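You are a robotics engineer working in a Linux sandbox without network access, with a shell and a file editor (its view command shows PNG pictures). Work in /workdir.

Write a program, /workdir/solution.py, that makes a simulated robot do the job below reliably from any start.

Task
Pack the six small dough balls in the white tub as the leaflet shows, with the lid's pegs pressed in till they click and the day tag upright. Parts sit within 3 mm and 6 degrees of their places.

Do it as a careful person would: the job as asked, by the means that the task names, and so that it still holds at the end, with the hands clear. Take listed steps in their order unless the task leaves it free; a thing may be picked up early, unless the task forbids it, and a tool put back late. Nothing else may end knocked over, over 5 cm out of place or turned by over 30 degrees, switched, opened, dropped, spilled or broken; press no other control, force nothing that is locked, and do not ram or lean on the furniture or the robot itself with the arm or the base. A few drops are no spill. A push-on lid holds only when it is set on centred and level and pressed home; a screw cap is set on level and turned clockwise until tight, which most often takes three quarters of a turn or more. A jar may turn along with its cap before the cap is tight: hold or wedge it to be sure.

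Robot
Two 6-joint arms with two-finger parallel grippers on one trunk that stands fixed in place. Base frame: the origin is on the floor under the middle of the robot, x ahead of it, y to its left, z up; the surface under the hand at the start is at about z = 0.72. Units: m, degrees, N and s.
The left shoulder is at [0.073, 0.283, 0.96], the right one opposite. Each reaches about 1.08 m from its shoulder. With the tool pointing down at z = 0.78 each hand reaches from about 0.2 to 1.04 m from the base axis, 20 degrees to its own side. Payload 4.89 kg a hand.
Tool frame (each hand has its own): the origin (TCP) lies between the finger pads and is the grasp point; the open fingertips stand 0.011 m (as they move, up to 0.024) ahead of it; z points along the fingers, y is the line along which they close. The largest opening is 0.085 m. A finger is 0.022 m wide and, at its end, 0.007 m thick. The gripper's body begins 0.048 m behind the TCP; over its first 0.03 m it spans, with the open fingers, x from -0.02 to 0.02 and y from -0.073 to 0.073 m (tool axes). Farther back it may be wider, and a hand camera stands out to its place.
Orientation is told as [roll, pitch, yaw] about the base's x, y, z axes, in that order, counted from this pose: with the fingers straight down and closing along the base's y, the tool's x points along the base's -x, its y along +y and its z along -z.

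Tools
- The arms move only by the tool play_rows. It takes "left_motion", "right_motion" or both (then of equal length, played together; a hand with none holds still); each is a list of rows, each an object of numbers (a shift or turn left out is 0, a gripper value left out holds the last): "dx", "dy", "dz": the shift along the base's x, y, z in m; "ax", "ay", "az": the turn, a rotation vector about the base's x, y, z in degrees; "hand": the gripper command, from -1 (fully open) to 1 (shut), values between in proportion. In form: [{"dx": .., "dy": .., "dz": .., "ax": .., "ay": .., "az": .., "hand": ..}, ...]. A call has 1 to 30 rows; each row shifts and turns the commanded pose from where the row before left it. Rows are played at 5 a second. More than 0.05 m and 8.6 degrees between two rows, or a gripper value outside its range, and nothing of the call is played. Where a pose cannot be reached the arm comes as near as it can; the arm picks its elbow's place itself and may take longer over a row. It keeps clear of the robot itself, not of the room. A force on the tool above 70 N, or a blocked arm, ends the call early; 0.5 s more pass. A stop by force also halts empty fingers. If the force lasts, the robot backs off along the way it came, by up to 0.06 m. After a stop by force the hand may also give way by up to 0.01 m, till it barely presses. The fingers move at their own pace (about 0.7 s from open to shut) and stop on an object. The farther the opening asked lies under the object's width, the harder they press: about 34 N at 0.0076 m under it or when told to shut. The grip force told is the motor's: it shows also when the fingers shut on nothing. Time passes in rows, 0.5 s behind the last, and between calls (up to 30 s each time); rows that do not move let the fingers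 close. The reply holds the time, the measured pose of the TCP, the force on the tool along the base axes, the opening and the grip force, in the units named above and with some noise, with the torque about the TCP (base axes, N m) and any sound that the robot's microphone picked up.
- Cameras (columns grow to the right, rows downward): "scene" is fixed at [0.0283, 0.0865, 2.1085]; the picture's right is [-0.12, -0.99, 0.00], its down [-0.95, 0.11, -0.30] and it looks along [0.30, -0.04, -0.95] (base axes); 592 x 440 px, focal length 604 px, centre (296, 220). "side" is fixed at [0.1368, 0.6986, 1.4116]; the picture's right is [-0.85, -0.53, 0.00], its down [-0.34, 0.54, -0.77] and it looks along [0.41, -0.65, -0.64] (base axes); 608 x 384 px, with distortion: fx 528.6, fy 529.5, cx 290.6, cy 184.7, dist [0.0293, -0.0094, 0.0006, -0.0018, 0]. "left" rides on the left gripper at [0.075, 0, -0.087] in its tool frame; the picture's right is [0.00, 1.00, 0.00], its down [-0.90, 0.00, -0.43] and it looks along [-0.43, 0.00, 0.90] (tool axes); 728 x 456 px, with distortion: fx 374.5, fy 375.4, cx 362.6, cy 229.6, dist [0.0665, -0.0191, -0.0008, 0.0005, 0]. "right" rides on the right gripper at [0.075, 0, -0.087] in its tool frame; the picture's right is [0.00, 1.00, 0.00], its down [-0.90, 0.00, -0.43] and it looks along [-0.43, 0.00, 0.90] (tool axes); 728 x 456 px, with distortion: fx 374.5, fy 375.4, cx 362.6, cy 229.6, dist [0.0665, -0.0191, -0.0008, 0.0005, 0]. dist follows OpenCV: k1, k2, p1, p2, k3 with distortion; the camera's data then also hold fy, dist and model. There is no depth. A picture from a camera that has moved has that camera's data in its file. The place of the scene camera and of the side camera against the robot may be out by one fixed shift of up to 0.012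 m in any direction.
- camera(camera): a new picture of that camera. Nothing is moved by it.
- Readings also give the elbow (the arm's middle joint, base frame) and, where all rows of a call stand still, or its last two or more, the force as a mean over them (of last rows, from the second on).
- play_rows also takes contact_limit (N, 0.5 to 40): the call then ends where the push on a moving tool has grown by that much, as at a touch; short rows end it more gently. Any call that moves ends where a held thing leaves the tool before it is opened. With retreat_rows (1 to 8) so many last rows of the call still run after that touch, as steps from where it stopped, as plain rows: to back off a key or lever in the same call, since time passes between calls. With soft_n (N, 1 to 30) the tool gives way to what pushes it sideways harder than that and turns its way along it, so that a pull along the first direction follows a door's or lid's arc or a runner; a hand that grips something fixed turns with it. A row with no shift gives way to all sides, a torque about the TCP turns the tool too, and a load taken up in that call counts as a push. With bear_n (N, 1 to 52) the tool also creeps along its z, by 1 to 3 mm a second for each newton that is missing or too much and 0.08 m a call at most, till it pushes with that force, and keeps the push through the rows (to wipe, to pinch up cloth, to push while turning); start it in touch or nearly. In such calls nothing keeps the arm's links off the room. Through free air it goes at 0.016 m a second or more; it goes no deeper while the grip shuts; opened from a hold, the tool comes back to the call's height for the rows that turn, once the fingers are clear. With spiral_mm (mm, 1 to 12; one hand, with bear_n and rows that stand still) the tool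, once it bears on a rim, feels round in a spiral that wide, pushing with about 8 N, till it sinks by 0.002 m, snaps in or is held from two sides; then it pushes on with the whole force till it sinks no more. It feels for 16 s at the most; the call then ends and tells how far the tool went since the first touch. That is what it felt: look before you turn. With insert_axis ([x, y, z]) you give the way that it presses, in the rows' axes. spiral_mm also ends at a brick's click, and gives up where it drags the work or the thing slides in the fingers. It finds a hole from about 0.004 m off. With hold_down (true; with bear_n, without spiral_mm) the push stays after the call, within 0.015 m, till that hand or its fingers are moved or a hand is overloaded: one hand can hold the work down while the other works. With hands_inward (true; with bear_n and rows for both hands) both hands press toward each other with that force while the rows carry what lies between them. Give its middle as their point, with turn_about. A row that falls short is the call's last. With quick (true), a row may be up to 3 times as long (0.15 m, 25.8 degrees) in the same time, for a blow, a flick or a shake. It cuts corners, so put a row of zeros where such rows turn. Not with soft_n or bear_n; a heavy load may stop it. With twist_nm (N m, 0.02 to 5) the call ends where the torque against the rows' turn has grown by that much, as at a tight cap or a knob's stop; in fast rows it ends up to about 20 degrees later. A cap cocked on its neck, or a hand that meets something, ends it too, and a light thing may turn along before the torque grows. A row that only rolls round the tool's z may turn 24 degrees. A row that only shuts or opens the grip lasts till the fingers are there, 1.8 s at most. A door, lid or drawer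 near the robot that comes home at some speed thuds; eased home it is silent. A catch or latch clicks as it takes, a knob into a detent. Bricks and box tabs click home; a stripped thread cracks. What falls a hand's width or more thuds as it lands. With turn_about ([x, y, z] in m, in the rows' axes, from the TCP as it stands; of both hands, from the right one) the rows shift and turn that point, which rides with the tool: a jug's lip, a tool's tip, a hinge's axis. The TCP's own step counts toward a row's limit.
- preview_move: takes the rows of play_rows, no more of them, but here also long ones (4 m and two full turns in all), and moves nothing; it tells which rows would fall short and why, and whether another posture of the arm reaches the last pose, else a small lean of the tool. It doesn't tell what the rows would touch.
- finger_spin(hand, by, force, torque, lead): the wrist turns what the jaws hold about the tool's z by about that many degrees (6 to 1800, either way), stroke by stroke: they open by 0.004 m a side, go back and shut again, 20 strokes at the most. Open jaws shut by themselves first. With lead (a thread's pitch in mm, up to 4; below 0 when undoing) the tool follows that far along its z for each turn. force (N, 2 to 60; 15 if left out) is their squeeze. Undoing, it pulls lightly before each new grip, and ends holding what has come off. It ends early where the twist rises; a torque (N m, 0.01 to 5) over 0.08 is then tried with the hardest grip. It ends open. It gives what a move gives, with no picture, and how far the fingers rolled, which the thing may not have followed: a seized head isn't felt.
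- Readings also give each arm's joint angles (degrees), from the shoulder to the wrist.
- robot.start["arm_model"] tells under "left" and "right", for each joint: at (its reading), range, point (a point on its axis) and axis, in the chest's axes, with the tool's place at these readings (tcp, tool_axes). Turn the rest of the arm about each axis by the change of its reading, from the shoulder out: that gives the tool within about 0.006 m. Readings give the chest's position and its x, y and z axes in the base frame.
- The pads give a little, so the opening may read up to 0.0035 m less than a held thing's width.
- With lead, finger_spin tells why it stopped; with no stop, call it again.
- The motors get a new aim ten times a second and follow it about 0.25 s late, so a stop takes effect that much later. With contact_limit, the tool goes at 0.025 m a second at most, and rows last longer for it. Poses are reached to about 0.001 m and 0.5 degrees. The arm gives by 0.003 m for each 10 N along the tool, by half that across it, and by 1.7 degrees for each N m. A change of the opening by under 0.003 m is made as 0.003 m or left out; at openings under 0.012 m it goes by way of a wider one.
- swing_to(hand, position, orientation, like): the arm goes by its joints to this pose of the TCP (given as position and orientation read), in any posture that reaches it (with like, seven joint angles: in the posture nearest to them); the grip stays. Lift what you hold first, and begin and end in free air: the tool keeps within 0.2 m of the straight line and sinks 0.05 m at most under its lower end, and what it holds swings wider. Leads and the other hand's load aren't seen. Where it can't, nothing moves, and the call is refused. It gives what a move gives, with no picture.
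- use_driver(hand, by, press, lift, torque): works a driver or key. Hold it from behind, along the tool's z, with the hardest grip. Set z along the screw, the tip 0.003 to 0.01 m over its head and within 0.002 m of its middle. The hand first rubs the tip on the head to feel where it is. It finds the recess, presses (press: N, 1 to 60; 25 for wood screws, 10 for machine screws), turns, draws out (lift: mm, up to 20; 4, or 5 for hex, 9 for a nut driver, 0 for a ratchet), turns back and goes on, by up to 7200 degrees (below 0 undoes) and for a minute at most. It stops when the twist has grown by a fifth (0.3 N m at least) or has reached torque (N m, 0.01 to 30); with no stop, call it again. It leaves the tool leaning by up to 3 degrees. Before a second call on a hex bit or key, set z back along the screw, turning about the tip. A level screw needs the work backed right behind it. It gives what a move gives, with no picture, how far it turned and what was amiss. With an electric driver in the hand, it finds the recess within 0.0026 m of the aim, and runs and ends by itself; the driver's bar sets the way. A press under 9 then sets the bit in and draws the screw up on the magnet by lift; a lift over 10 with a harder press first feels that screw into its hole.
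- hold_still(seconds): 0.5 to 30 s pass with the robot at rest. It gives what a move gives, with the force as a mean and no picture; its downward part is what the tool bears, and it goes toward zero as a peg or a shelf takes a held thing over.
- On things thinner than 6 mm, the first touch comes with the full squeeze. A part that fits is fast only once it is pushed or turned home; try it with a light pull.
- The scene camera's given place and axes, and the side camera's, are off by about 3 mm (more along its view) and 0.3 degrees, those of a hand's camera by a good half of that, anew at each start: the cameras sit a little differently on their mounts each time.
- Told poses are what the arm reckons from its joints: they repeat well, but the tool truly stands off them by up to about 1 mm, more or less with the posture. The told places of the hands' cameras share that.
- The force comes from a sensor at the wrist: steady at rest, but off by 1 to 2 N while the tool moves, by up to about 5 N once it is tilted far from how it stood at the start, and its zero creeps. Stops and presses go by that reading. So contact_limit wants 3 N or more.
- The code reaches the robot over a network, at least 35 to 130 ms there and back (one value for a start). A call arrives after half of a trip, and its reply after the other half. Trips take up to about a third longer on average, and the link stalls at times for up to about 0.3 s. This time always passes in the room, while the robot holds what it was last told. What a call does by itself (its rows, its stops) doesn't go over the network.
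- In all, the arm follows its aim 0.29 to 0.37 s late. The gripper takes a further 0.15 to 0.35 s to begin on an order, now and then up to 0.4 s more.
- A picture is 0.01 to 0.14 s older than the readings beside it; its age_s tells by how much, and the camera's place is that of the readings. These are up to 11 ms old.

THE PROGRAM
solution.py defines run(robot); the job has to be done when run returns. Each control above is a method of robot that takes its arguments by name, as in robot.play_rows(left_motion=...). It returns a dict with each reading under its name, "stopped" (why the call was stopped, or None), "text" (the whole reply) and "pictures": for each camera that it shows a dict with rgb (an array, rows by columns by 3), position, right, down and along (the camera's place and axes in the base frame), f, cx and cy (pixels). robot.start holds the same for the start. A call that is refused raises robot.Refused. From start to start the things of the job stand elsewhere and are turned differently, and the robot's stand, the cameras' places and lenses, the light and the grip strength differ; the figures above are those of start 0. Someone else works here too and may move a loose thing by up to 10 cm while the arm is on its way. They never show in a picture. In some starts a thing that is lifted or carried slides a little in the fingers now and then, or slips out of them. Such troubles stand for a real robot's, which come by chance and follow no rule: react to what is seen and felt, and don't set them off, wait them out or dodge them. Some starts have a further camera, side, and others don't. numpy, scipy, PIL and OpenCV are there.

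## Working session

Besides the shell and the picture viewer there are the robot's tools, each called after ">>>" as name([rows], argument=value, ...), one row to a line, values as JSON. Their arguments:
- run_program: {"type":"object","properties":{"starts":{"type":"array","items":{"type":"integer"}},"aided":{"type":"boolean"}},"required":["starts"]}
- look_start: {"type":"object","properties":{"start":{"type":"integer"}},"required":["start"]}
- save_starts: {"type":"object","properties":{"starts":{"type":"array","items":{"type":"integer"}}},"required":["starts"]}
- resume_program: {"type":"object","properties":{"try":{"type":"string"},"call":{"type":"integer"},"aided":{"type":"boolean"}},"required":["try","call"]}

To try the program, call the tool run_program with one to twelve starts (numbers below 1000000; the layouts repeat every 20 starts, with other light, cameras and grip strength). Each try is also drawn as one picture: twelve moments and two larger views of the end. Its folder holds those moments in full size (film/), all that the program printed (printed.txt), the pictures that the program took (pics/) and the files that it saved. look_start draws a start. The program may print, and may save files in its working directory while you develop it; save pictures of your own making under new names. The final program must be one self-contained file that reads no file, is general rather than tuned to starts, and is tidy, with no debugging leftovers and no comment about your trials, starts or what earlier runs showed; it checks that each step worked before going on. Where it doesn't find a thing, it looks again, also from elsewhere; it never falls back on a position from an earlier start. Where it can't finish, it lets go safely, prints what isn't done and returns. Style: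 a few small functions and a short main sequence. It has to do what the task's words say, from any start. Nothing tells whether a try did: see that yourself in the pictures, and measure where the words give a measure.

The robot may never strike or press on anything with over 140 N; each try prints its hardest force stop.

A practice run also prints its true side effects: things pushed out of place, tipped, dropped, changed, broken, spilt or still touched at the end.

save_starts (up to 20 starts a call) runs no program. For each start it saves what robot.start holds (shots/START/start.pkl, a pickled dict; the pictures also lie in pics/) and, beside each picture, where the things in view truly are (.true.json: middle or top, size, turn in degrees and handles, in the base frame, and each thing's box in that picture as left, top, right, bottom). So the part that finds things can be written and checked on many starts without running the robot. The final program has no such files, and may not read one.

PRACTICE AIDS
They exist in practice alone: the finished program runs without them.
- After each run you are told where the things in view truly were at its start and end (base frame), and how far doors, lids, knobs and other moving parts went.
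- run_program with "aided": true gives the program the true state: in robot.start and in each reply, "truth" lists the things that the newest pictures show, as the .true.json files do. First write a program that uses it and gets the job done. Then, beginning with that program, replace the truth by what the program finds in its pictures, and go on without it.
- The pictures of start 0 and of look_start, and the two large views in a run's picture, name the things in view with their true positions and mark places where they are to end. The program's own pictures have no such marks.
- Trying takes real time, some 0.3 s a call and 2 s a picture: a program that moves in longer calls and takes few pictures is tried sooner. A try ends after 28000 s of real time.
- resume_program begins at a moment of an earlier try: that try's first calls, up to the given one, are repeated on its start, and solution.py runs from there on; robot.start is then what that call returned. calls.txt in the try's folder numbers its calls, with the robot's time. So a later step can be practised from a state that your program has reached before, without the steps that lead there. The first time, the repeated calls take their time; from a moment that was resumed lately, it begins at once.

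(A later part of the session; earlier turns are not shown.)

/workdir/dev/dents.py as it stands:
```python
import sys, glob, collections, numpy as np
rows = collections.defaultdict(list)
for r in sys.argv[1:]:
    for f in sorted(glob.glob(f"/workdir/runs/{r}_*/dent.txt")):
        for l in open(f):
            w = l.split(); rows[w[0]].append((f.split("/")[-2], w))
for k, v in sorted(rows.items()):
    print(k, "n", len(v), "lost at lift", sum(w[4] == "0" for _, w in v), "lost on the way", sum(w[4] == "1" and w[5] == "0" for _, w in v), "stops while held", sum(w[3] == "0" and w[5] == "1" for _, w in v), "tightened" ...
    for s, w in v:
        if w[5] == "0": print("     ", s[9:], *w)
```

>>> run_program(starts=[313,500,501,502,503,504,505,506,507,508], aided=true)

```text
start 313: the program ran to its end; ended at 733 s after 403 calls; force stops 0; side effects: db ball0 broken; db ball3 broken; picture: runs/066_start313/film.png
truly, at the start (base frame, m): white dough tub middle [0.471, -0.096, 0.746], turned -94.0 degrees; long divider middle [0.319, -0.072, 0.743], turned -77.0 degrees; short divider middle [0.284, -0.08, 0.743], turned -77.0 degrees; short divider middle [0.249, -0.088, 0.743], turned -77.0 degrees; small dough ball middle [0.348, 0.225, 0.741], turned 82.0 degrees; small dough ball middle [0.336, 0.146, 0.741], turned 132.0 degrees; small dough ball middle [0.427, 0.214, 0.741], turned -178.0 degrees; small dough ball middle [0.416, 0.135, 0.741], turned -128.0 degrees; small dough ball middle [0.506, 0.202, 0.741], turned -78.0 degrees; small dough ball middle [0.495, 0.123, 0.741], turned -28.0 degrees; blue tub lid middle [0.441, -0.341, 0.736], turned -2.0 degrees; yellow day tag middle [0.262, -0.35, 0.748], turned -87.0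 degrees; red locking peg middle [0.257, -0.253, 0.741], turned 93.0 degrees; red locking peg middle [0.26, -0.296, 0.741], turned 93.0 degrees; leaflet middle [0.728, -0.147, 0.841], turned -90.0 degrees; oiled steel tray middle [0.421, 0.174, 0.724], turned -98.0 degrees
truly, at the end (base frame, m): white dough tub middle [0.471, -0.096, 0.746], turned -94.0 degrees; long divider middle [0.319, -0.072, 0.743], turned -77.0 degrees; short divider middle [0.284, -0.08, 0.743], turned -77.0 degrees; short divider middle [0.249, -0.088, 0.743], turned -77.0 degrees; small dough ball middle [0.35, 0.224, 0.741], turned 82.0 degrees; small dough ball middle [0.336, 0.145, 0.741], turned 130.0 degrees; small dough ball middle [0.426, 0.214, 0.741], turned -178.0 degrees; small dough ball middle [0.417, 0.135, 0.741], turned -126.0 degrees; small dough ball middle [0.506, 0.201, 0.741], turned -78.0 degrees; small dough ball middle [0.497, 0.122, 0.741], turned -28.0 degrees; blue tub lid middle [0.441, -0.341, 0.736], turned -2.0 degrees; yellow day tag middle [0.262, -0.35, 0.748], turned -87.0 degrees; red locking peg middle [0.257, -0.253, 0.741], turned 93.0 degrees; red locking peg middle [0.26, -0.296, 0.741], turned 93.0 degrees; oiled steel tray middle [0.422, 0.174, 0.724], turned -98.0 degrees; leaflet middle [0.728, -0.147, 0.841], turned -90.0 degrees
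45@348,225 46@336,146 46.7@427,214 45@416,135 46@506,202 46.7@495,123

start 500: the program ran to its end; ended at 669 s after 377 calls; force stops 0; side effects: none; picture: runs/066_start500/film.png
truly, at the start (base frame, m): white dough tub middle [0.534, -0.037, 0.746], turned -93.0 degrees; long divider middle [0.393, -0.035, 0.743], turned -91.0 degrees; short divider middle [0.357, -0.034, 0.743], turned -91.0 degrees; short divider middle [0.321, -0.034, 0.743], turned -91.0 degrees; small dough ball middle [0.374, 0.264, 0.741], turned 86.0 degrees; small dough ball middle [0.369, 0.184, 0.741], turned 136.0 degrees; small dough ball middle [0.454, 0.258, 0.741], turned -174.0 degrees; small dough ball middle [0.449, 0.178, 0.741], turned -124.0 degrees; small dough ball middle [0.534, 0.253, 0.741], turned -74.0 degrees; small dough ball middle [0.528, 0.173, 0.741], turned -24.0 degrees; blue tub lid middle [0.48, -0.286, 0.736], turned -2.0 degrees; yellow day tag middle [0.286, -0.299, 0.748], turned -86.0 degrees; red locking peg middle [0.279, -0.202, 0.741], turned 94.0 degrees; red locking peg middle [0.282, -0.245, 0.741], turned 94.0 degrees; leaflet middle [0.783, -0.092, 0.841], turned -87.0 degrees; oiled steel tray middle [0.451, 0.218, 0.724], turned -94.0 degrees
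truly, at the end (base frame, m): white dough tub middle [0.534, -0.04, 0.746], turned -93.0 degrees; long divider middle [0.393, -0.035, 0.743], turned -91.0 degrees; short divider middle [0.357, -0.034, 0.743], turned -91.0 degrees; short divider middle [0.321, -0.034, 0.743], turned -91.0 degrees; small dough ball middle [0.374, 0.265, 0.741], turned 87.0 degrees; small dough ball middle [0.37, 0.184, 0.741], turned 142.0 degrees; small dough ball middle [0.45, 0.259, 0.741], turned -174.0 degrees; small dough ball middle [0.448, 0.178, 0.741], turned -134.0 degrees; small dough ball middle [0.54, 0.112, 0.745], turned 32.0 degrees; small dough ball middle [0.528, 0.174, 0.741], turned -25.0 degrees; blue tub lid middle [0.48, -0.286, 0.736], turned -2.0 degrees; yellow day tag middle [0.286, -0.299, 0.748], turned -86.0 degrees; red locking peg middle [0.279, -0.202, 0.741], turned 94.0 degrees; red locking peg middle [0.282, -0.245, 0.741], turned 94.0 degrees; oiled steel tray middle [0.452, 0.218, 0.724], turned -94.0 degrees; divider rack middle [0.357, -0.034, 0.729], turned -91.0 degrees
46@374,264 46.7@369,184 45@454,258 46@449,178 46.7@534,253 45@528,173

start 501: the program ran to its end; ended at 689 s after 385 calls; force stops 0; side effects: none; picture: runs/066_start501/film.png
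truly, at the start (base frame, m): white dough tub middle [0.668, -0.076, 0.746], turned -96.0 degrees; long divider middle [0.512, -0.093, 0.743], turned -81.0 degrees; short divider middle [0.476, -0.099, 0.743], turned -81.0 degrees; short divider middle [0.44, -0.104, 0.743], turned -81.0 degrees; small dough ball middle [0.504, 0.255, 0.741], turned 79.0 degrees; small dough ball middle [0.489, 0.176, 0.741], turned 129.0 degrees; small dough ball middle [0.583, 0.24, 0.741], turned 179.0 degrees; small dough ball middle [0.568, 0.161, 0.741], turned -131.0 degrees; small dough ball middle [0.661, 0.225, 0.741], turned -81.0 degrees; small dough ball middle [0.646, 0.146, 0.741], turned -31.0 degrees; blue tub lid middle [0.638, -0.32, 0.736], turned 1.0 degrees; yellow day tag middle [0.456, -0.37, 0.748], turned -89.0 degrees; red locking peg middle [0.455, -0.273, 0.741], turned 91.0 degrees; red locking peg middle [0.456, -0.316, 0.741], turned 91.0 degrees; oiled steel tray middle [0.575, 0.201, 0.724], turned -101.0 degrees; divider rack middle [0.476, -0.099, 0.729], turned -81.0 degrees
truly, at the end (base frame, m): white dough tub middle [0.668, -0.076, 0.746], turned -96.0 degrees; long divider middle [0.512, -0.093, 0.743], turned -81.0 degrees; short divider middle [0.476, -0.099, 0.743], turned -81.0 degrees; short divider middle [0.44, -0.104, 0.743], turned -81.0 degrees; small dough ball middle [0.504, 0.255, 0.741], turned 81.0 degrees; small dough ball middle [0.489, 0.176, 0.741], turned 130.0 degrees; small dough ball middle [0.583, 0.24, 0.741], turned 178.0 degrees; small dough ball middle [0.566, 0.161, 0.741], turned -127.0 degrees; small dough ball middle [0.662, 0.225, 0.741], turned -82.0 degrees; small dough ball middle [0.649, 0.145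, 0.741], turned -32.0 degrees; blue tub lid middle [0.638, -0.32, 0.736], turned 1.0 degrees; yellow day tag middle [0.456, -0.37, 0.748], turned -89.0 degrees; red locking peg middle [0.455, -0.273, 0.741], turned 91.0 degrees; red locking peg middle [0.456, -0.316, 0.741], turned 91.0 degrees; oiled steel tray middle [0.575, 0.201, 0.724], turned -101.0 degrees; divider rack middle [0.476, -0.099, 0.729], turned -81.0 degrees
45@504,255 46.7@489,176 46@583,240 45@568,161 46.7@661,225 46@646,146

start 502: the program ran to its end; ended at 545 s after 320 calls; force stops 0; side effects: none; picture: runs/066_start502/film.png
truly, at the start (base frame, m): white dough tub middle [0.465, -0.004, 0.746], turned -86.0 degrees; long divider middle [0.332, 0.014, 0.743], turned -86.0 degrees; short divider middle [0.296, 0.012, 0.743], turned -86.0 degrees; short divider middle [0.261, 0.01, 0.743], turned -86.0 degrees; small dough ball middle [0.275, 0.29, 0.741], turned 122.0 degrees; small dough ball middle [0.317, 0.222, 0.741], turned 172.0 degrees; small dough ball middle [0.343, 0.332, 0.741], turned -138.0 degrees; small dough ball middle [0.385, 0.264, 0.741], turned -88.0 degrees; small dough ball middle [0.411, 0.374, 0.741], turned -38.0 degrees; small dough ball middle [0.453, 0.306, 0.741], turned 12.0 degrees; blue tub lid middle [0.434, -0.247, 0.736], turned -3.0 degrees; yellow day tag middle [0.239, -0.233, 0.748], turned -87.0 degrees; red locking peg middle [0.234, -0.136, 0.741], turned 93.0 degrees; red locking peg middle [0.236, -0.179, 0.741], turned 93.0 degrees; leaflet middle [0.733, 0.096, 0.841], turned -97.0 degrees; rice dough plug middle [0.575, 0.645, 0.737], turned 90.0 degrees
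truly, at the end (base frame, m): white dough tub middle [0.465, -0.004, 0.746], turned -86.0 degrees; long divider middle [0.332, 0.014, 0.743], turned -86.0 degrees; short divider middle [0.296, 0.012, 0.743], turned -86.0 degrees; short divider middle [0.261, 0.01, 0.743], turned -86.0 degrees; small dough ball middle [0.275, 0.29, 0.741], turned 122.0 degrees; small dough ball middle [0.316, 0.222, 0.741], turned 176.0 degrees; small dough ball middle [0.342, 0.332, 0.741], turned -140.0 degrees; small dough ball middle [0.386, 0.264, 0.741], turned -99.0 degrees; small dough ball middle [0.412, 0.374, 0.741], turned -38.0 degrees; small dough ball middle [0.453, 0.305, 0.741], turned 13.0 degrees; blue tub lid middle [0.434, -0.247, 0.736], turned -3.0 degrees; yellow day tag middle [0.239, -0.233, 0.748], turned -87.0 degrees; red locking peg middle [0.234, -0.136, 0.741], turned 93.0 degrees; red locking peg middle [0.236, -0.179, 0.741], turned 93.0 degrees; oiled steel tray middle [0.364, 0.298, 0.724], turned -58.0 degrees; leaflet middle [0.733, 0.096, 0.841], turned -97.0 degrees
46.7@275,290 46@317,222 45@343,332 46.7@385,264 46@411,374 45@453,306

start 503: the program ran to its end; ended at 698 s after 406 calls; force stops 0; side effects: none; picture: runs/066_start503/film.png
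truly, at the start (base frame, m): white dough tub middle [0.567, 0.01, 0.746], turned -95.0 degrees; long divider middle [0.416, 0.064, 0.743], turned -89.0 degrees; short divider middle [0.38, 0.063, 0.743], turned -89.0 degrees; short divider middle [0.344, 0.063, 0.743], turned -89.0 degrees; small dough ball middle [0.452, 0.345, 0.741], turned 79.0 degrees; small dough ball middle [0.437, 0.267, 0.741], turned 129.0 degrees; small dough ball middle [0.53, 0.33, 0.741], turned 179.0 degrees; small dough ball middle [0.515, 0.252, 0.741], turned -131.0 degrees; small dough ball middle [0.609, 0.315, 0.741], turned -81.0 degrees; small dough ball middle [0.594, 0.237, 0.741], turned -31.0 degrees; blue tub lid middle [0.544, -0.241, 0.736], turned -5.0 degrees; yellow day tag middle [0.359, -0.28, 0.748], turned -76.0 degrees; red locking peg middle [0.336, -0.186, 0.741], turned 104.0 degrees; red locking peg middle [0.346, -0.228, 0.741], turned 104.0 degrees; oiled steel tray middle [0.523, 0.291, 0.724], turned -101.0 degrees; peg holder middle [0.349, -0.239, 0.729], turned -76.0 degrees
truly, at the end (base frame, m): white dough tub middle [0.567, 0.01, 0.746], turned -95.0 degrees; long divider middle [0.416, 0.064, 0.743], turned -89.0 degrees; short divider middle [0.38, 0.063, 0.743], turned -89.0 degrees; short divider middle [0.344, 0.063, 0.743], turned -89.0 degrees; small dough ball middle [0.451, 0.346, 0.741], turned 81.0 degrees; small dough ball middle [0.437, 0.267, 0.741], turned 131.0 degrees; small dough ball middle [0.531, 0.33, 0.741], turned 175.0 degrees; small dough ball middle [0.547, 0.248, 0.741], turned -116.0 degrees; small dough ball middle [0.608, 0.316, 0.741], turned -79.0 degrees; small dough ball middle [0.6, 0.236, 0.741],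 turned -11.0 degrees; blue tub lid middle [0.544, -0.241, 0.736], turned -5.0 degrees; yellow day tag middle [0.359, -0.28, 0.748], turned -76.0 degrees; red locking peg middle [0.336, -0.186, 0.741], turned 104.0 degrees; red locking peg middle [0.346, -0.228, 0.741], turned 104.0 degrees; oiled steel tray middle [0.523, 0.291, 0.724], turned -101.0 degrees; divider rack middle [0.38, 0.063, 0.729], turned -89.0 degrees
46.7@452,345 46@437,267 45@530,330 46.7@515,252 46@609,315 45@594,237

start 504: the program ran to its end; ended at 410 s after 228 calls; force stops 0; side effects: db ball3 broken; db ball5 broken; picture: runs/066_start504/film.png
truly, at the start (base frame, m): white dough tub middle [0.439, 0.0, 0.746], turned -89.0 degrees; long divider middle [0.314, -0.042, 0.743], turned -90.0 degrees; short divider middle [0.279, -0.041, 0.743], turned -90.0 degrees; short divider middle [0.243, -0.041, 0.743], turned -90.0 degrees; small dough ball middle [0.301, 0.323, 0.741], turned 86.0 degrees; small dough ball middle [0.295, 0.243, 0.741], turned 136.0 degrees; small dough ball middle [0.38, 0.317, 0.741], turned -174.0 degrees; small dough ball middle [0.375, 0.238, 0.741], turned -124.0 degrees; small dough ball middle [0.46, 0.312, 0.741], turned -74.0 degrees; small dough ball middle [0.455, 0.232, 0.741], turned -24.0 degrees; blue tub lid middle [0.478, -0.243, 0.736], turned 0.0 degrees; yellow day tag middle [0.278, -0.28, 0.748], turned -84.0 degrees; red locking peg middle [0.267, -0.183, 0.741], turned 96.0 degrees; red locking peg middle [0.272, -0.226, 0.741], turned 96.0 degrees; rice dough plug middle [0.575, 0.645, 0.737], turned 90.0 degrees; leaflet middle [0.688, 0.107, 0.841], turned -84.0 degrees
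truly, at the end (base frame, m): white dough tub middle [0.443, 0.057, 0.746], turned -85.0 degrees; long divider middle [0.314, -0.042, 0.743], turned -90.0 degrees; short divider middle [0.279, -0.041, 0.743], turned -90.0 degrees; short divider middle [0.243, -0.041, 0.743], turned -90.0 degrees; small dough ball middle [0.301, 0.323, 0.741], turned 86.0 degrees; small dough ball middle [0.296, 0.243, 0.741], turned 135.0 degrees; small dough ball middle [0.381, 0.318, 0.741], turned -176.0 degrees; small dough ball middle [0.371, 0.224, 0.738], turned -134.0 degrees; small dough ball middle [0.46, 0.312, 0.741], turned -71.0 degrees; small dough ball middle [0.456, 0.232, 0.74], turned -25.0 degrees; blue tub lid middle [0.478, -0.243, 0.736], turned 0.0 degrees; yellow day tag middle [0.278, -0.28, 0.748], turned -84.0 degrees; red locking peg middle [0.267, -0.183, 0.741], turned 96.0 degrees; red locking peg middle [0.272, -0.226, 0.741], turned 96.0 degrees; oiled steel tray middle [0.379, 0.278, 0.724], turned -94.0 degrees; leaflet middle [0.688, 0.107, 0.841], turned -84.0 degrees
truly, parts that move: brown takeaway box lid flap turns from 90 (shut) to 0 (open) degrees: 0 at the start, 0 to 0 on the way, 0 at the end
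46@301,323 45@295,243 46.7@380,317 46@375,238 45@460,312 46.7@455,232

start 505: the program ran to its end; ended at 506 s after 287 calls; force stops 0; side effects: none; picture: runs/066_start505/film.png
truly, at the start (base frame, m): white dough tub middle [0.553, -0.075, 0.746], turned -94.0 degrees; long divider middle [0.41, -0.069, 0.743], turned -92.0 degrees; short divider middle [0.374, -0.068, 0.743], turned -92.0 degrees; short divider middle [0.338, -0.067, 0.743], turned -92.0 degrees; small dough ball middle [0.422, 0.212, 0.741], turned 121.0 degrees; small dough ball middle [0.463, 0.143, 0.741], turned 171.0 degrees; small dough ball middle [0.49, 0.253, 0.741], turned -139.0 degrees; small dough ball middle [0.532, 0.185, 0.741], turned -89.0 degrees; small dough ball middle [0.559, 0.295, 0.741], turned -39.0 degrees; small dough ball middle [0.6, 0.226, 0.741], turned 11.0 degrees; blue tub lid middle [0.605, -0.332, 0.736], turned -5.0 degrees; yellow day tag middle [0.354, -0.316, 0.748], turned -90.0 degrees; red locking peg middle [0.355, -0.219, 0.741], turned 90.0 degrees; red locking peg middle [0.355, -0.262, 0.741], turned 90.0 degrees; oiled steel tray middle [0.511, 0.219, 0.724], turned -59.0 degrees; leaflet middle [0.82, 0.003, 0.841], turned -85.0 degrees
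truly, at the end (base frame, m): white dough tub middle [0.553, -0.075, 0.746], turned -94.0 degrees; long divider middle [0.41, -0.069, 0.743], turned -92.0 degrees; short divider middle [0.374, -0.068, 0.743], turned -92.0 degrees; short divider middle [0.338, -0.067, 0.743], turned -92.0 degrees; small dough ball middle [0.423, 0.211, 0.741], turned 116.0 degrees; small dough ball middle [0.464, 0.143, 0.741], turned 173.0 degrees; small dough ball middle [0.488, 0.079, 0.74], turned -145.0 degrees; small dough ball middle [0.53, -0.053, 0.744], turned 108.0 degrees; small dough ball middle [0.559, 0.295, 0.741], turned -40.0 degrees; small dough ball middle [0.601, 0.225, 0.741], turned 13.0 degrees; blue tub lid middle [0.605, -0.332, 0.736], turned -5.0 degrees; yellow day tag middle [0.354, -0.316, 0.748], turned -90.0 degrees; red locking peg middle [0.355, -0.219, 0.741], turned 90.0 degrees; red locking peg middle [0.355, -0.262, 0.741], turned 90.0 degrees; oiled steel tray middle [0.511, 0.219, 0.724], turned -59.0 degrees; leaflet middle [0.82, 0.003, 0.841], turned -85.0 degrees
45@422,212 46.7@463,143 46@490,253 45@532,185 46.7@559,295 46@600,226

start 506: the program ran to its end; ended at 677 s after 386 calls; force stops 0; side effects: none; picture: runs/066_start506/film.png
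truly, at the start (base frame, m): white dough tub middle [0.623, -0.054, 0.746], turned -86.0 degrees; long divider middle [0.469, -0.077, 0.743], turned -81.0 degrees; short divider middle [0.433, -0.083, 0.743], turned -81.0 degrees; short divider middle [0.398, -0.088, 0.743], turned -81.0 degrees; small dough ball middle [0.498, 0.272, 0.741], turned 86.0 degrees; small dough ball middle [0.492, 0.193, 0.741], turned 136.0 degrees; small dough ball middle [0.578, 0.267, 0.741], turned -174.0 degrees; small dough ball middle [0.572, 0.187, 0.741], turned -124.0 degrees; small dough ball middle [0.657, 0.261, 0.741], turned -74.0 degrees; small dough ball middle [0.652, 0.182, 0.741], turned -24.0 degrees; blue tub lid middle [0.587, -0.295, 0.736], turned 2.0 degrees; yellow day tag middle [0.393, -0.327, 0.748], turned -88.0 degrees; red locking peg middle [0.389, -0.23, 0.741], turned 92.0 degrees; red locking peg middle [0.391, -0.273, 0.741], turned 92.0 degrees; leaflet middle [0.887, -0.121, 0.841], turned -94.0 degrees; brown takeaway box lid flap middle [0.64, -0.437, 0.721], turned to 0.0 degrees (shut 90.0, open 0.0)
truly, at the end (base frame, m): white dough tub middle [0.623, -0.054, 0.746], turned -86.0 degrees; long divider middle [0.469, -0.077, 0.743], turned -81.0 degrees; short divider middle [0.433, -0.083, 0.743], turned -81.0 degrees; short divider middle [0.398, -0.088, 0.743], turned -81.0 degrees; small dough ball middle [0.498, 0.271, 0.741], turned 84.0 degrees; small dough ball middle [0.492, 0.193, 0.741], turned 134.0 degrees; small dough ball middle [0.578, 0.266, 0.741], turned -175.0 degrees; small dough ball middle [0.572, 0.187, 0.741], turned -123.0 degrees; small dough ball middle [0.656, 0.261, 0.741], turned -77.0 degrees;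 small dough ball middle [0.652, 0.182, 0.741], turned -29.0 degrees; blue tub lid middle [0.587, -0.295, 0.736], turned 2.0 degrees; yellow day tag middle [0.393, -0.327, 0.748], turned -88.0 degrees; red locking peg middle [0.389, -0.23, 0.741], turned 92.0 degrees; red locking peg middle [0.391, -0.273, 0.741], turned 92.0 degrees; oiled steel tray middle [0.575, 0.227, 0.724], turned -94.0 degrees; leaflet middle [0.887, -0.121, 0.841], turned -94.0 degrees
truly, parts that move: brown takeaway box lid flap turns from 90 (shut) to 0 (open) degrees: 0 at the start, 0 to 0 on the way, 0 at the end
46.7@498,272 46@492,193 45@578,267 46.7@572,187 46@657,261 45@652,182

start 507: the program ran to its end; ended at 497 s after 288 calls; force stops 0; side effects: none; picture: runs/066_start507/film.png
truly, at the start (base frame, m): white dough tub middle [0.606, -0.145, 0.746], turned -99.0 degrees; long divider middle [0.446, -0.129, 0.743], turned -92.0 degrees; short divider middle [0.41, -0.128, 0.743], turned -92.0 degrees; short divider middle [0.374, -0.127, 0.743], turned -92.0 degrees; small dough ball middle [0.519, 0.186, 0.741], turned 78.0 degrees; small dough ball middle [0.502, 0.107, 0.741], turned 128.0 degrees; small dough ball middle [0.597, 0.169, 0.741], turned 178.0 degrees; small dough ball middle [0.58, 0.091, 0.741], turned -132.0 degrees; small dough ball middle [0.675, 0.153, 0.741], turned -82.0 degrees; small dough ball middle [0.659, 0.074, 0.741], turned -32.0 degrees; blue tub lid middle [0.595, -0.39, 0.736], turned 0.0 degrees; yellow day tag middle [0.4, -0.405, 0.748], turned -88.0 degrees; red locking peg middle [0.397, -0.308, 0.741], turned 92.0 degrees; red locking peg middle [0.398, -0.351, 0.741], turned 92.0 degrees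; oiled steel tray middle [0.589, 0.13, 0.724], turned -102.0 degrees; brown takeaway box lid flap middle [0.64, -0.537, 0.721], turned to 0.0 degrees (shut 90.0, open 0.0)
truly, at the end (base frame, m): white dough tub middle [0.606, -0.145, 0.746], turned -99.0 degrees; long divider middle [0.446, -0.129, 0.743], turned -92.0 degrees; short divider middle [0.41, -0.128, 0.743], turned -92.0 degrees; short divider middle [0.374, -0.127, 0.743], turned -92.0 degrees; small dough ball middle [0.545, 0.165, 0.75], turned 89.0 degrees; small dough ball middle [0.504, 0.105, 0.741], turned 129.0 degrees; small dough ball middle [0.627, 0.147, 0.741], turned 71.0 degrees; small dough ball middle [0.583, -0.1, 0.741], turned -147.0 degrees; small dough ball middle [0.672, -0.075, 0.741], turned -102.0 degrees; small dough ball middle [0.658, 0.073, 0.741], turned -32.0 degrees; blue tub lid middle [0.595, -0.39, 0.736], turned 0.0 degrees; yellow day tag middle [0.4, -0.405, 0.748], turned -88.0 degrees; red locking peg middle [0.397, -0.308, 0.741], turned 92.0 degrees; red locking peg middle [0.398, -0.351, 0.741], turned 92.0 degrees; oiled steel tray middle [0.589, 0.13, 0.724], turned -102.0 degrees; brown takeaway box lid flap middle [0.64, -0.537, 0.721], turned to 0.0 degrees (shut 90.0, open 0.0)
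truly, parts that move: brown takeaway box lid flap turns from 90 (shut) to 0 (open) degrees: 0 at the start, 0 to 0 on the way, 0 at the end
46.7@519,186 46@502,107 45@597,169 46.7@580,91 46@675,153 45@659,74

start 508: the program ran to its end; ended at 656 s after 387 calls; force stops 0; side effects: none; picture: runs/066_start508/film.png
truly, at the start (base frame, m): white dough tub middle [0.581, -0.065, 0.746], turned -95.0 degrees; long divider middle [0.426, -0.056, 0.743], turned -107.0 degrees; short divider middle [0.392, -0.045, 0.743], turned -107.0 degrees; short divider middle [0.358, -0.035, 0.743], turned -107.0 degrees; small dough ball middle [0.407, 0.255, 0.741], turned 79.0 degrees; small dough ball middle [0.392, 0.177, 0.741], turned 129.0 degrees; small dough ball middle [0.486, 0.24, 0.741], turned 179.0 degrees; small dough ball middle [0.471, 0.162, 0.741], turned -131.0 degrees; small dough ball middle [0.564, 0.225, 0.741], turned -81.0 degrees; small dough ball middle [0.549, 0.147, 0.741], turned -31.0 degrees; blue tub lid middle [0.543, -0.324, 0.736], turned -10.0 degrees; yellow day tag middle [0.359, -0.348, 0.748], turned -84.0 degrees; red locking peg middle [0.349, -0.251, 0.741], turned 96.0 degrees; red locking peg middle [0.353, -0.294, 0.741], turned 96.0 degrees; oiled steel tray middle [0.478, 0.201, 0.724], turned -101.0 degrees; peg holder middle [0.355, -0.306, 0.729], turned -84.0 degrees
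truly, at the end (base frame, m): white dough tub middle [0.581, -0.065, 0.746], turned -95.0 degrees; long divider middle [0.426, -0.056, 0.743], turned -107.0 degrees; short divider middle [0.392, -0.045, 0.743], turned -107.0 degrees; short divider middle [0.358, -0.035, 0.743], turned -107.0 degrees; small dough ball middle [0.409, 0.255, 0.741], turned 80.0 degrees; small dough ball middle [0.393, 0.176, 0.741], turned 127.0 degrees; small dough ball middle [0.487, 0.24, 0.741], turned -178.0 degrees; small dough ball middle [0.472, 0.162, 0.741], turned -129.0 degrees; small dough ball middle [0.567, 0.224, 0.741], turned -82.0 degrees; small dough ball middle [0.549, 0.148, 0.741], turned -33.0 degrees; blue tub lid middle [0.543, -0.324, 0.736], turned -10.0 degrees; yellow day tag middle [0.359, -0.348, 0.748], turned -84.0 degrees; red locking peg middle [0.349, -0.251, 0.741], turned 96.0 degrees; red locking peg middle [0.353, -0.294, 0.741], turned 96.0 degrees; oiled steel tray middle [0.479, 0.201, 0.724], turned -101.0 degrees; divider rack middle [0.392, -0.045, 0.729], turned -107.0 degrees
46@407,255 46.7@392,177 45@486,240 46@471,162 46.7@564,225 45@549,147
```

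```bash
cd /workdir && cp dev/final_b.py solution.py; python dev/dents.py 066
```

```text
45 n 113 lost at lift 0 lost on the way 3 stops while held 13 tightened 2 force [1.2 1.3 2.1 2.8 3.9]
      505 45 0 4 0 1 0 44.8 0.1 : 46.1 2.8
      505 45 3 1 0 1 0 44.4 0.0 : 46.1 4.1
      507 45 2 3 0 1 0 44.9 0.1 : 45.6 1.6
46 n 100 lost at lift 0 lost on the way 3 stops while held 1 tightened 1 force [0.7 1.3 1.9 2.4 3.5]
      504 46 3 1 0 1 0 46.4 0.1 : 47.6 2.1
      505 46 2 0 0 1 0 45.6 0.0 : 46.3 2.6
      507 46 4 0 0 1 0 46.0 0.1 : 46.8 2.3
46.7 n 105 lost at lift 9 lost on the way 5 stops while held 3 tightened 12 force [0.7 0.8 1.4 1.8 2.7]
      313 46.7 2 3 1 0 0 47.2 0.3 : 47.2 1.0
      313 46.7 5 5 1 1 0 46.8 0.4 : 46.8 1.6
      500 46.7 4 4 0 1 0 44.8 0.0 : 45.8 2.2
      502 46.7 3 3 0 0 0 56.0 0.4 : 48.0 2.7
      503 46.7 3 0 1 0 0 44.3 0.1 : 46.4 0.1 45.6 0.0 44.3 0.0
      503 46.7 3 1 1 0 0 44.3 0.0 : 46.4 0.1 45.6 0.1 44.3 0.1
      503 46.7 3 2 1 0 0 44.3 0.0 : 46.4 0.1 45.6 0.1 44.3 0.1
      503 46.7 3 3 1 0 0 44.3 0.1 : 46.4 0.1 45.6 0.1 44.3 0.1
      503 46.7 3 4 1 0 0 44.3 0.1 : 46.4 0.0 45.6 0.1 44.3 0.0
      503 46.7 3 5 1 0 0 44.3 0.0 : 46.4 0.0 45.6 0.1 44.3 0.1
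      504 46.7 5 0 0 1 0 46.4 0.0 : 53.2 9.0
      506 46.7 3 5 1 0 0 47.3 0.4 : 47.3 1.0
      507 46.7 0 2 0 1 0 46.4 0.1 : 47.2 2.0
      507 46.7 3 5 0 1 0 46.0 0.1 : 46.4 1.6
```

```bash
cd /workdir; cmp solution.py dev/final_b.py && echo same; ls src; grep -n "DOUGH_BALL" -A6 src/4_job.py | head -60; grep -n "def close_on" -A45 src/3_arm.py
```

```text
same
1_shapes.py
2_vision.py
3_arm.py
4_job.py
5_debug.py
55:DOUGH_BALL = Part(BALL, 4, -1, [box(45, 45, (0, 0))], [pose(z=55), pose(z=-0.5)], 4, (), 1, 12,
56-                  [Grip(pose(0, 0, 33, 45), 45, 64, 45, 54, 0, 0)])
57-TUB_LID = Part(LID, 0, 6.5, [], [pose(z=22), pose(z=-5)], 10, (), 3, 22, [grip_at(pose(z=14), 16)])
58-LOCKING_PEG = Part(PEG, 5, 15, [box(20, 20, (1, 1)), box(10, 10, (13, 13))], [pose(z=28), pose(z=19)],
59-                   6, (32, 52), 0.2, 8,
60-                   [grip_at(pose(z=18.7), 18), grip_at(pose(-6, 0, 23.5, 0, 30), 18),
61-                    grip_at(pose(-1, 0, 24.8, 0, 45), 18, 50), *by_sides(2, 8.5)])
--
70:         *[(DOUGH_BALL, pose(x, y, 4)) for x in (72, 0, -72) for y in (37, -37)],
71-         (TUB_LID, pose(z=45)),
72-         *[(LOCKING_PEG, pose(x, 0, 40)) for x in (-HOLE_X, HOLE_X)],
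73-         (DAY_TAG, pose(0, POCKET_Y, 10))]
74-
75-# What the fingers have to keep clear of: the tub's floor, pocket, walls, lugs and ribs, and the leaflet behind it.
76-TUB_WALLS = [box(111, 76, (4, 4)), POCKET,
--
306:    for part in (TUB_LID, LONG_DIVIDER, SHORT_DIVIDER, DOUGH_BALL, LOCKING_PEG, DAY_TAG):
307-        note_standing(job, views, part, spot, [T for p, T in earlier if p is part])
308-    job.loose.sort(key=lambda known: norm(known[1][:2, 3] - spot))
309-    job.prepare(views, wanted.shape)
310-    places = [job.tub @ place for part, place in job.todo if part is wanted]
311-    if len(places) > sum(part is wanted for part, _ in job.loose):
312-        for view in views:
--
407:        return job.arm.strain(hand) + 500 * (part is not DOUGH_BALL and clearance(heights, hand, grip.loose) < 0)
408-
409-    return min(((strain(place @ twin), place @ twin) for twin in twins(part.shape)), key=lambda s: s[0])
410-
411-
412-def leanings(T):
413-    """Poses of a ball with the same middle as at T, tipped about the line between the fingers."""
--
437:    if part is DOUGH_BALL:  # it need not be taken square
438-        ways += [(part.grips[0], P) for P in leanings(T)]
439-    elif part.holder is RACK:
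440-        ways += pinches(part, T)
441-    return ((grip, P, grip.risk + 2 * tilt_of(inv(T) @ P)) for grip, P in ways
442-            if tilt_of(P @ grip.hand) < 50 and has_room(heights, P @ grip.hand, grip))
443-
--
713:    off = norm(shift * ((1, 1, 0.4) if part is DOUGH_BALL else (0.3, 0.7, 1.1)))
714-    turn = min(norm(turn_of(inv(place @ twin) @ T)) for twin in twins(part.shape))
715-    log("  SITS?", (put(inv(place), middle(part.shape, T)) - bounds(part.shape)[0]).round(1), round(turn if part.shape.period else tilt_of(T), 1)) if off < 20 else None  #D
716:    return off < 2.6 and (turn if part.shape.period else tilt_of(T)) < (ROLLS_BACK if part is DOUGH_BALL else 6)
717-
718-
719-def take(job, part, T, grip, P, yaw):
720-    """Take the part at T, as planned, so that it can be put in its place. The arm that will do so measures that."""
721-    if is_final(grip) and not hides_tub(part, T):
722-        check_tub(job, yaw)
--
745:    spots = [S for part, S in job.stands if part is DOUGH_BALL and above(heights, put(S, BALL.solids[0])).min() > -1]
746-    ways = [raised(P, spot[2, 3] - bottom(BALL, P @ skew)) for spot in spots for P in leanings(spot)]
747-    ways.sort(key=lambda P: 2 * tilt_of(P @ skew) + arm.strain(P @ grip.hand))
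748-    origin = next((P for P in ways if clearance(heights, P @ grip.hand, 85) > 0
749-                   and arm.reaches([P @ grip.hand, P @ grip.hand @ pose(z=50)])), arm.load.origin)
750-    arm.load, expected = arm.load._replace(origin=origin), origin @ skew
751-    log("  set aside", round(tilt_of(T)), "->", round(tilt_of(expected)), six(origin @ grip.hand, 0))  #D
--
759:    return part is DOUGH_BALL and norm(off[:2]) < 35 and off[2] < 17
119:    def close_on(self, opening):
120-        """Close to an opening. On a soft thing, which isn't shut on, go on in small steps till it is felt."""
121-        self.grip(opening)
122-        while opening and self.opening > opening - 9:
123-            self.reply.update(self.robot.hold_still(seconds=1))
124-            if self.reading("grip_force") > 0.8:
125-                return
126-            self.grip(self.opening - 3)
127-
128-    def holds(self):
129-        return self.gap > 2 and self.reading("grip_force") > 0.4
130-
131-    def check_hold(self):
132-        if self.load and not (self.holds() and abs(self.gap - self.load.grip.width) < 3 + 0.25 * self.opening):
133-            raise Failed("it is not between the fingers")
134-
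135-    def look(self, at_load=False):
136-        """A picture, with the fingers and, unless it is looked at, their load left out."""
137-        view = View(self.robot.camera(camera=self.side)["pictures"][self.side], self.fix, self.gains)
138-        note(view, self)  #D
139-        view.hand = view.told @ inv(self.mount)
140-        view.hide(gripper(self.gap), view.hand, margin=7)
141-        if self.load and not at_load:
142-            view.hide(self.load.part.shape.solids, view.hand @ self.load.held, margin=8)
143-        view.own = view.blind
144-        return view
145-
146-
```

```bash
cd /workdir; sed -n 60,133p src/3_arm.py; grep -n "close_on\|\.tight\|\.width\|\.opening" src/*.py; cat dev/dents.py; cat dent.sh
```

```text
        if not arrived:
            raise Failed(f"the {self.side} arm was stopped on its way")

    def travel(self, goal):
        self.go(*route(self.pose, goal))

    def feel(self, way, touch):
        """Go through poses, the first in free air, till the force touch is felt."""
        self.go(way[0], step=12)
        self.move(*way, step=min(0.45 * touch, 3), contact_limit=touch)
        log("    felt", six(self.pose), (self.pose - way[-1])[:3, 3].round(1), self.reading("force"))  #D
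        self.check_hold()

    def press(self, forces):
        """Feel round for a hole, and push straight down into it, harder each time. Tells whether it clicked."""
        for force in forces:
            self.play([{}] * 5, bear_n=force, spiral_mm=4, insert_axis=[0, 0, -1])
            if "snap" in self.reply["text"]:
                return True
        return False

    def weight(self):
        self.reply.update(self.robot.hold_still(seconds=0.5))
        return -self.reading("force")[2]

    def distance_to(self, T):
        return norm((self.pose - T)[:3, 3])

    def strain(self, T):
        """How awkward a hand pose is for this arm."""
        x, y = put(T, np.array([0, 0, 250]))[:2] - (73, 283 * self.sign)
        twist = abs(yaw_of(T) - np.degrees(np.arctan2(y, x)))
        cramp = np.interp(np.hypot(x, y), (0, 230, 270), (500, 8, 0))
        droop = 500 * (tilt_of(T) > 75)  # behind a level hand, the forearm dips to the table
        return tilt_of(T) + 0.1 * twist + 3 * max(twist - 145, 0) + cramp + droop

    def reaches(self, poses):
        path = [self.pose]
        for goal in poses:
            path += route(path[-1], goal)
        text = self.robot.preview_move(**{f"{self.side}_motion": rows_along(path, 500, 90)})["text"]
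        if "fall short" in text: log("    no reach", self.side, [six(p, 0) for p in poses], text[28:110])  #D
        return "fall short" not in text

    def park(self):
        if apart(self.pose, self.home) > 10:
            self.move(raised(self.pose, np.clip(self.home[2, 3] - self.pose[2, 3], 0, 120)))
            if not self.move(self.home):
                with contextlib.suppress(self.robot.Refused):
                    self.reply.update(self.robot.swing_to(hand=self.side, position=(self.home[:3, 3] / 1000).tolist(),
                                                          orientation=[0, 0, 0], like=self.posture))

    def grip(self, opening):
        if opening != self.opening:
            self.opening = opening
            rows = [{"hand": float(np.clip(1 - opening / 42.65, -1, 1))}, {}, {}]
            if not self.play(rows):
                self.play(rows)

    def close_on(self, opening):
        """Close to an opening. On a soft thing, which isn't shut on, go on in small steps till it is felt."""
        self.grip(opening)
        while opening and self.opening > opening - 9:
            self.reply.update(self.robot.hold_still(seconds=1))
            if self.reading("grip_force") > 0.8:
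                return
            self.grip(self.opening - 3)

    def holds(self):
        return self.gap > 2 and self.reading("grip_force") > 0.4

    def check_hold(self):
        if self.load and not (self.holds() and abs(self.gap - self.load.grip.width) < 3 + 0.25 * self.opening):
            raise Failed("it is not between the fingers")
src/3_arm.py:32:        self.opening, self.load = 85, None
src/3_arm.py:113:        if opening != self.opening:
src/3_arm.py:114:            self.opening = opening
src/3_arm.py:119:    def close_on(self, opening):
src/3_arm.py:122:        while opening and self.opening > opening - 9:
src/3_arm.py:126:            self.grip(self.opening - 3)
src/3_arm.py:132:        if self.load and not (self.holds() and abs(self.gap - self.load.grip.width) < 3 + 0.25 * self.opening):
src/4_job.py:424:            if 12 < abs(lean) < 60 and grip.width == 4 and grip.wide > 12 for twin in twins(part.shape)]
src/4_job.py:429:    return all(clearance(heights, hand @ pose(z=back), grip.wide, grip.width) > -0.8 for back in (0, 15, 30))
src/4_job.py:555:        arm.grip(grip.width + 1)
src/4_job.py:558:    arm.close_on(grip.tight)
src/4_job.py:559:    log("  gripped", arm.opening, round(arm.gap, 1), arm.reading("grip_force"), arm.reading("force")); grasped(arm)  #D
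src/4_job.py:619:    taker.close_on(grip.tight)
src/4_job.py:706:            arm.grip(min(max(arm.opening, arm.gap + 8), 85))
src/5_debug.py:70:                 loose=index(job.loose), fixtures=job.fixtures, cams=[(a.fix, a.gains) for a in job.arms], arm=job.arm.side, opening=[a.opening for a in job.arms], stands=index(job.stands), ball_fell=job.ball_fell)
src/5_debug.py:75:    for a, (a.fix, a.gains), a.opening in zip(job.arms, state["cams"], state["opening"]): pass
src/5_debug.py:92:        rows, self.drop_at, self.opening = [dict(r) for r in rows[:k + 4]], None, min(self.gap + 8, 85)
src/5_debug.py:93:        rows[k]["hand"] = float(1 - self.opening / 42.65)
import sys, glob, collections, numpy as np
rows = collections.defaultdict(list)
for r in sys.argv[1:]:
    for f in sorted(glob.glob(f"/workdir/runs/{r}_*/dent.txt")):
        for l in open(f):
            w = l.split(); rows[w[0]].append((f.split("/")[-2], w))
for k, v in sorted(rows.items()):
    print(k, "n", len(v), "lost at lift", sum(w[4] == "0" for _, w in v), "lost on the way", sum(w[4] == "1" and w[5] == "0" for _, w in v), "stops while held", sum(w[3] == "0" and w[5] == "1" for _, w in v), "tightened", sum(len(w) > 11 for _, w in v), "force", np.percentile([float(w[7]) for _, w in v if w[5] == "1"], (0, 5, 25, 50, 95)).round(1))
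    for s, w in v:
        if w[5] == "0": print("     ", s[9:], *w)
#!/bin/bash
cd /workdir; (cat src/[1-3]*.py; echo "CONDITIONS = $1"; cat dev/dent.py; echo "$2") > solution.py
```

```bash
cd /workdir; sed -n 1,64p src/4_job.py; ls runs | tail -5; ls runs/066* | head
```

```text
# ---------------------------------------------------------------- how the parts are held

# hand: the hand's pose in the part's frame. width: the part's, between the pads.
# wide, tight, loose: the openings to come with, to hold and to let go.
# deeper: how much farther the fingers go if nothing stops them. risk: how much less sure it is.
Grip = namedtuple("Grip", "hand width wide tight loose deeper risk")


def grip_at(tips, width, risk=0, deeper=0, slack=12):
    """A firm grip, given by the pose of the fingertips in the part's frame."""
    risk += 3 * deeper + 5 * (12 - slack)
    return Grip(tips @ pose(z=fingertip(width)), width, width + slack, 0, width + 8, deeper, risk)


def by_faces(xs, z, leans):
    """Grips on a thin part's faces, also narrow and shallow ones for where it stands close to something."""
    return [grip_at(pose(x, 0, z, 0, lean) @ pose(z=back), 4, abs(x + 1) / 3 + back, 0, slack)
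            for x in xs for lean in leans for back, slack in ((0, 12), (0, 5), (12, 5))]


def by_edges(xs):
    """Grips across a divider that lies flat or aslant."""
    return [grip_at(pose(x, 0, 17, 0, 0, slant - 90) @ pose(0, 0, -17 * sin - depth, spin),
                    34 * np.sqrt(1 - sin ** 2) + 4 * sin, abs(x) / 4 + slant ** 2 / 12, 6 - depth, slack)
            for x in xs for slant in (-36, -24, -12, 0, 12, 24, 36) for sin in [abs(np.sin(np.radians(slant)))]
            for depth in (6, 0) for spin in (0, 180) for slack in (12, 5)]


def by_sides(z, width):
    """Grips across a peg or tag that has fallen over."""
    return [grip_at(pose(0, 0, z, 90, lean) @ pose(0, 0, -depth, spin), width, 0, 6 - depth, slack)
            for lean in (60, 90, 110, 135) for depth in (6, 0) for spin in (0, 180) for slack in (12, 5)]


def one_end_first(length):
    """A divider's way past the rim: one end dips in and is laid against the wall, then the other follows."""
    slant = -np.degrees(14 / length)
    return [pose(2, 0, 61, 0, slant), pose(2, 0, 48, 0, slant), pose(-1.8, 0, 48, 0, slant),
            pose(-1.8, 0, 39), pose(-1, 0, 34), pose(-1, 0, -5)]


# rest: its height as it is laid out. sunk: how much of it its holder or seat hides. holder: what it stands in.
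# way: the poses, counted from its place, by which it goes in. touch: the force that tells that it is blocked.
# push: the forces with which it is pressed in if it is not home then. weight: its most, in N.
# caught: the height over its place up to which the tub keeps it from falling over.
Part = namedtuple("Part", "shape rest sunk holder way touch push weight caught grips")
RACK = [box(85, 15, (0, 0)), box((46, 64), 9, (12, 12)), box((-64, -46), 9, (12, 12))]
LONG_DIVIDER = Part(LONG, 6, -1, RACK, one_end_first(213), 8, (), 0.4, 15,
                    by_faces((0, -15, 15, -55, 55, -85, 85), 14, (0, -20, 20))
                    + by_faces((-90, -60, -20, 20, 60, 90), 18, (135, 225))
                    + by_edges((-92, -65, -45, -20, 20, 45, 65, 92)))
SHORT_DIVIDER = Part(SHORT, 6, -1, RACK, one_end_first(143), 8, (), 0.4, 15,
                     by_faces((-20, 20, -35, 35, -49, 49), 14, (0, -20, 20))
                     + by_faces((-50, -28, 28, 50), 18, (135, 225)) + by_edges((-58, -44, -28, 0, 28, 44, 58)))
DOUGH_BALL = Part(BALL, 4, -1, [box(45, 45, (0, 0))], [pose(z=55), pose(z=-0.5)], 4, (), 1, 12,
                  [Grip(pose(0, 0, 33, 45), 45, 64, 45, 54, 0, 0)])
TUB_LID = Part(LID, 0, 6.5, [], [pose(z=22), pose(z=-5)], 10, (), 3, 22, [grip_at(pose(z=14), 16)])
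LOCKING_PEG = Part(PEG, 5, 15, [box(20, 20, (1, 1)), box(10, 10, (13, 13))], [pose(z=28), pose(z=19)],
                   6, (32, 52), 0.2, 8,
                   [grip_at(pose(z=18.7), 18), grip_at(pose(-6, 0, 23.5, 0, 30), 18),
                    grip_at(pose(-1, 0, 24.8, 0, 45), 18, 50), *by_sides(2, 8.5)])
DAY_TAG = Part(TAG, 5, 17, [box(26, 20, (1, 1)), box(24, 6, (13, 13))], [pose(z=28), pose(z=-3)],
               6, (10,), 0.2, 10,
               [grip_at(pose(0, -4, 27, 90), 40), grip_at(pose(0, -9.5, 35.5, 90, 30), 40),
066_start504
066_start505
066_start506
066_start507
066_start508
runs/066_start313:
calls.txt
dent.txt
film
film.png
pics
printed.txt
solution.py

runs/066_start500:
```

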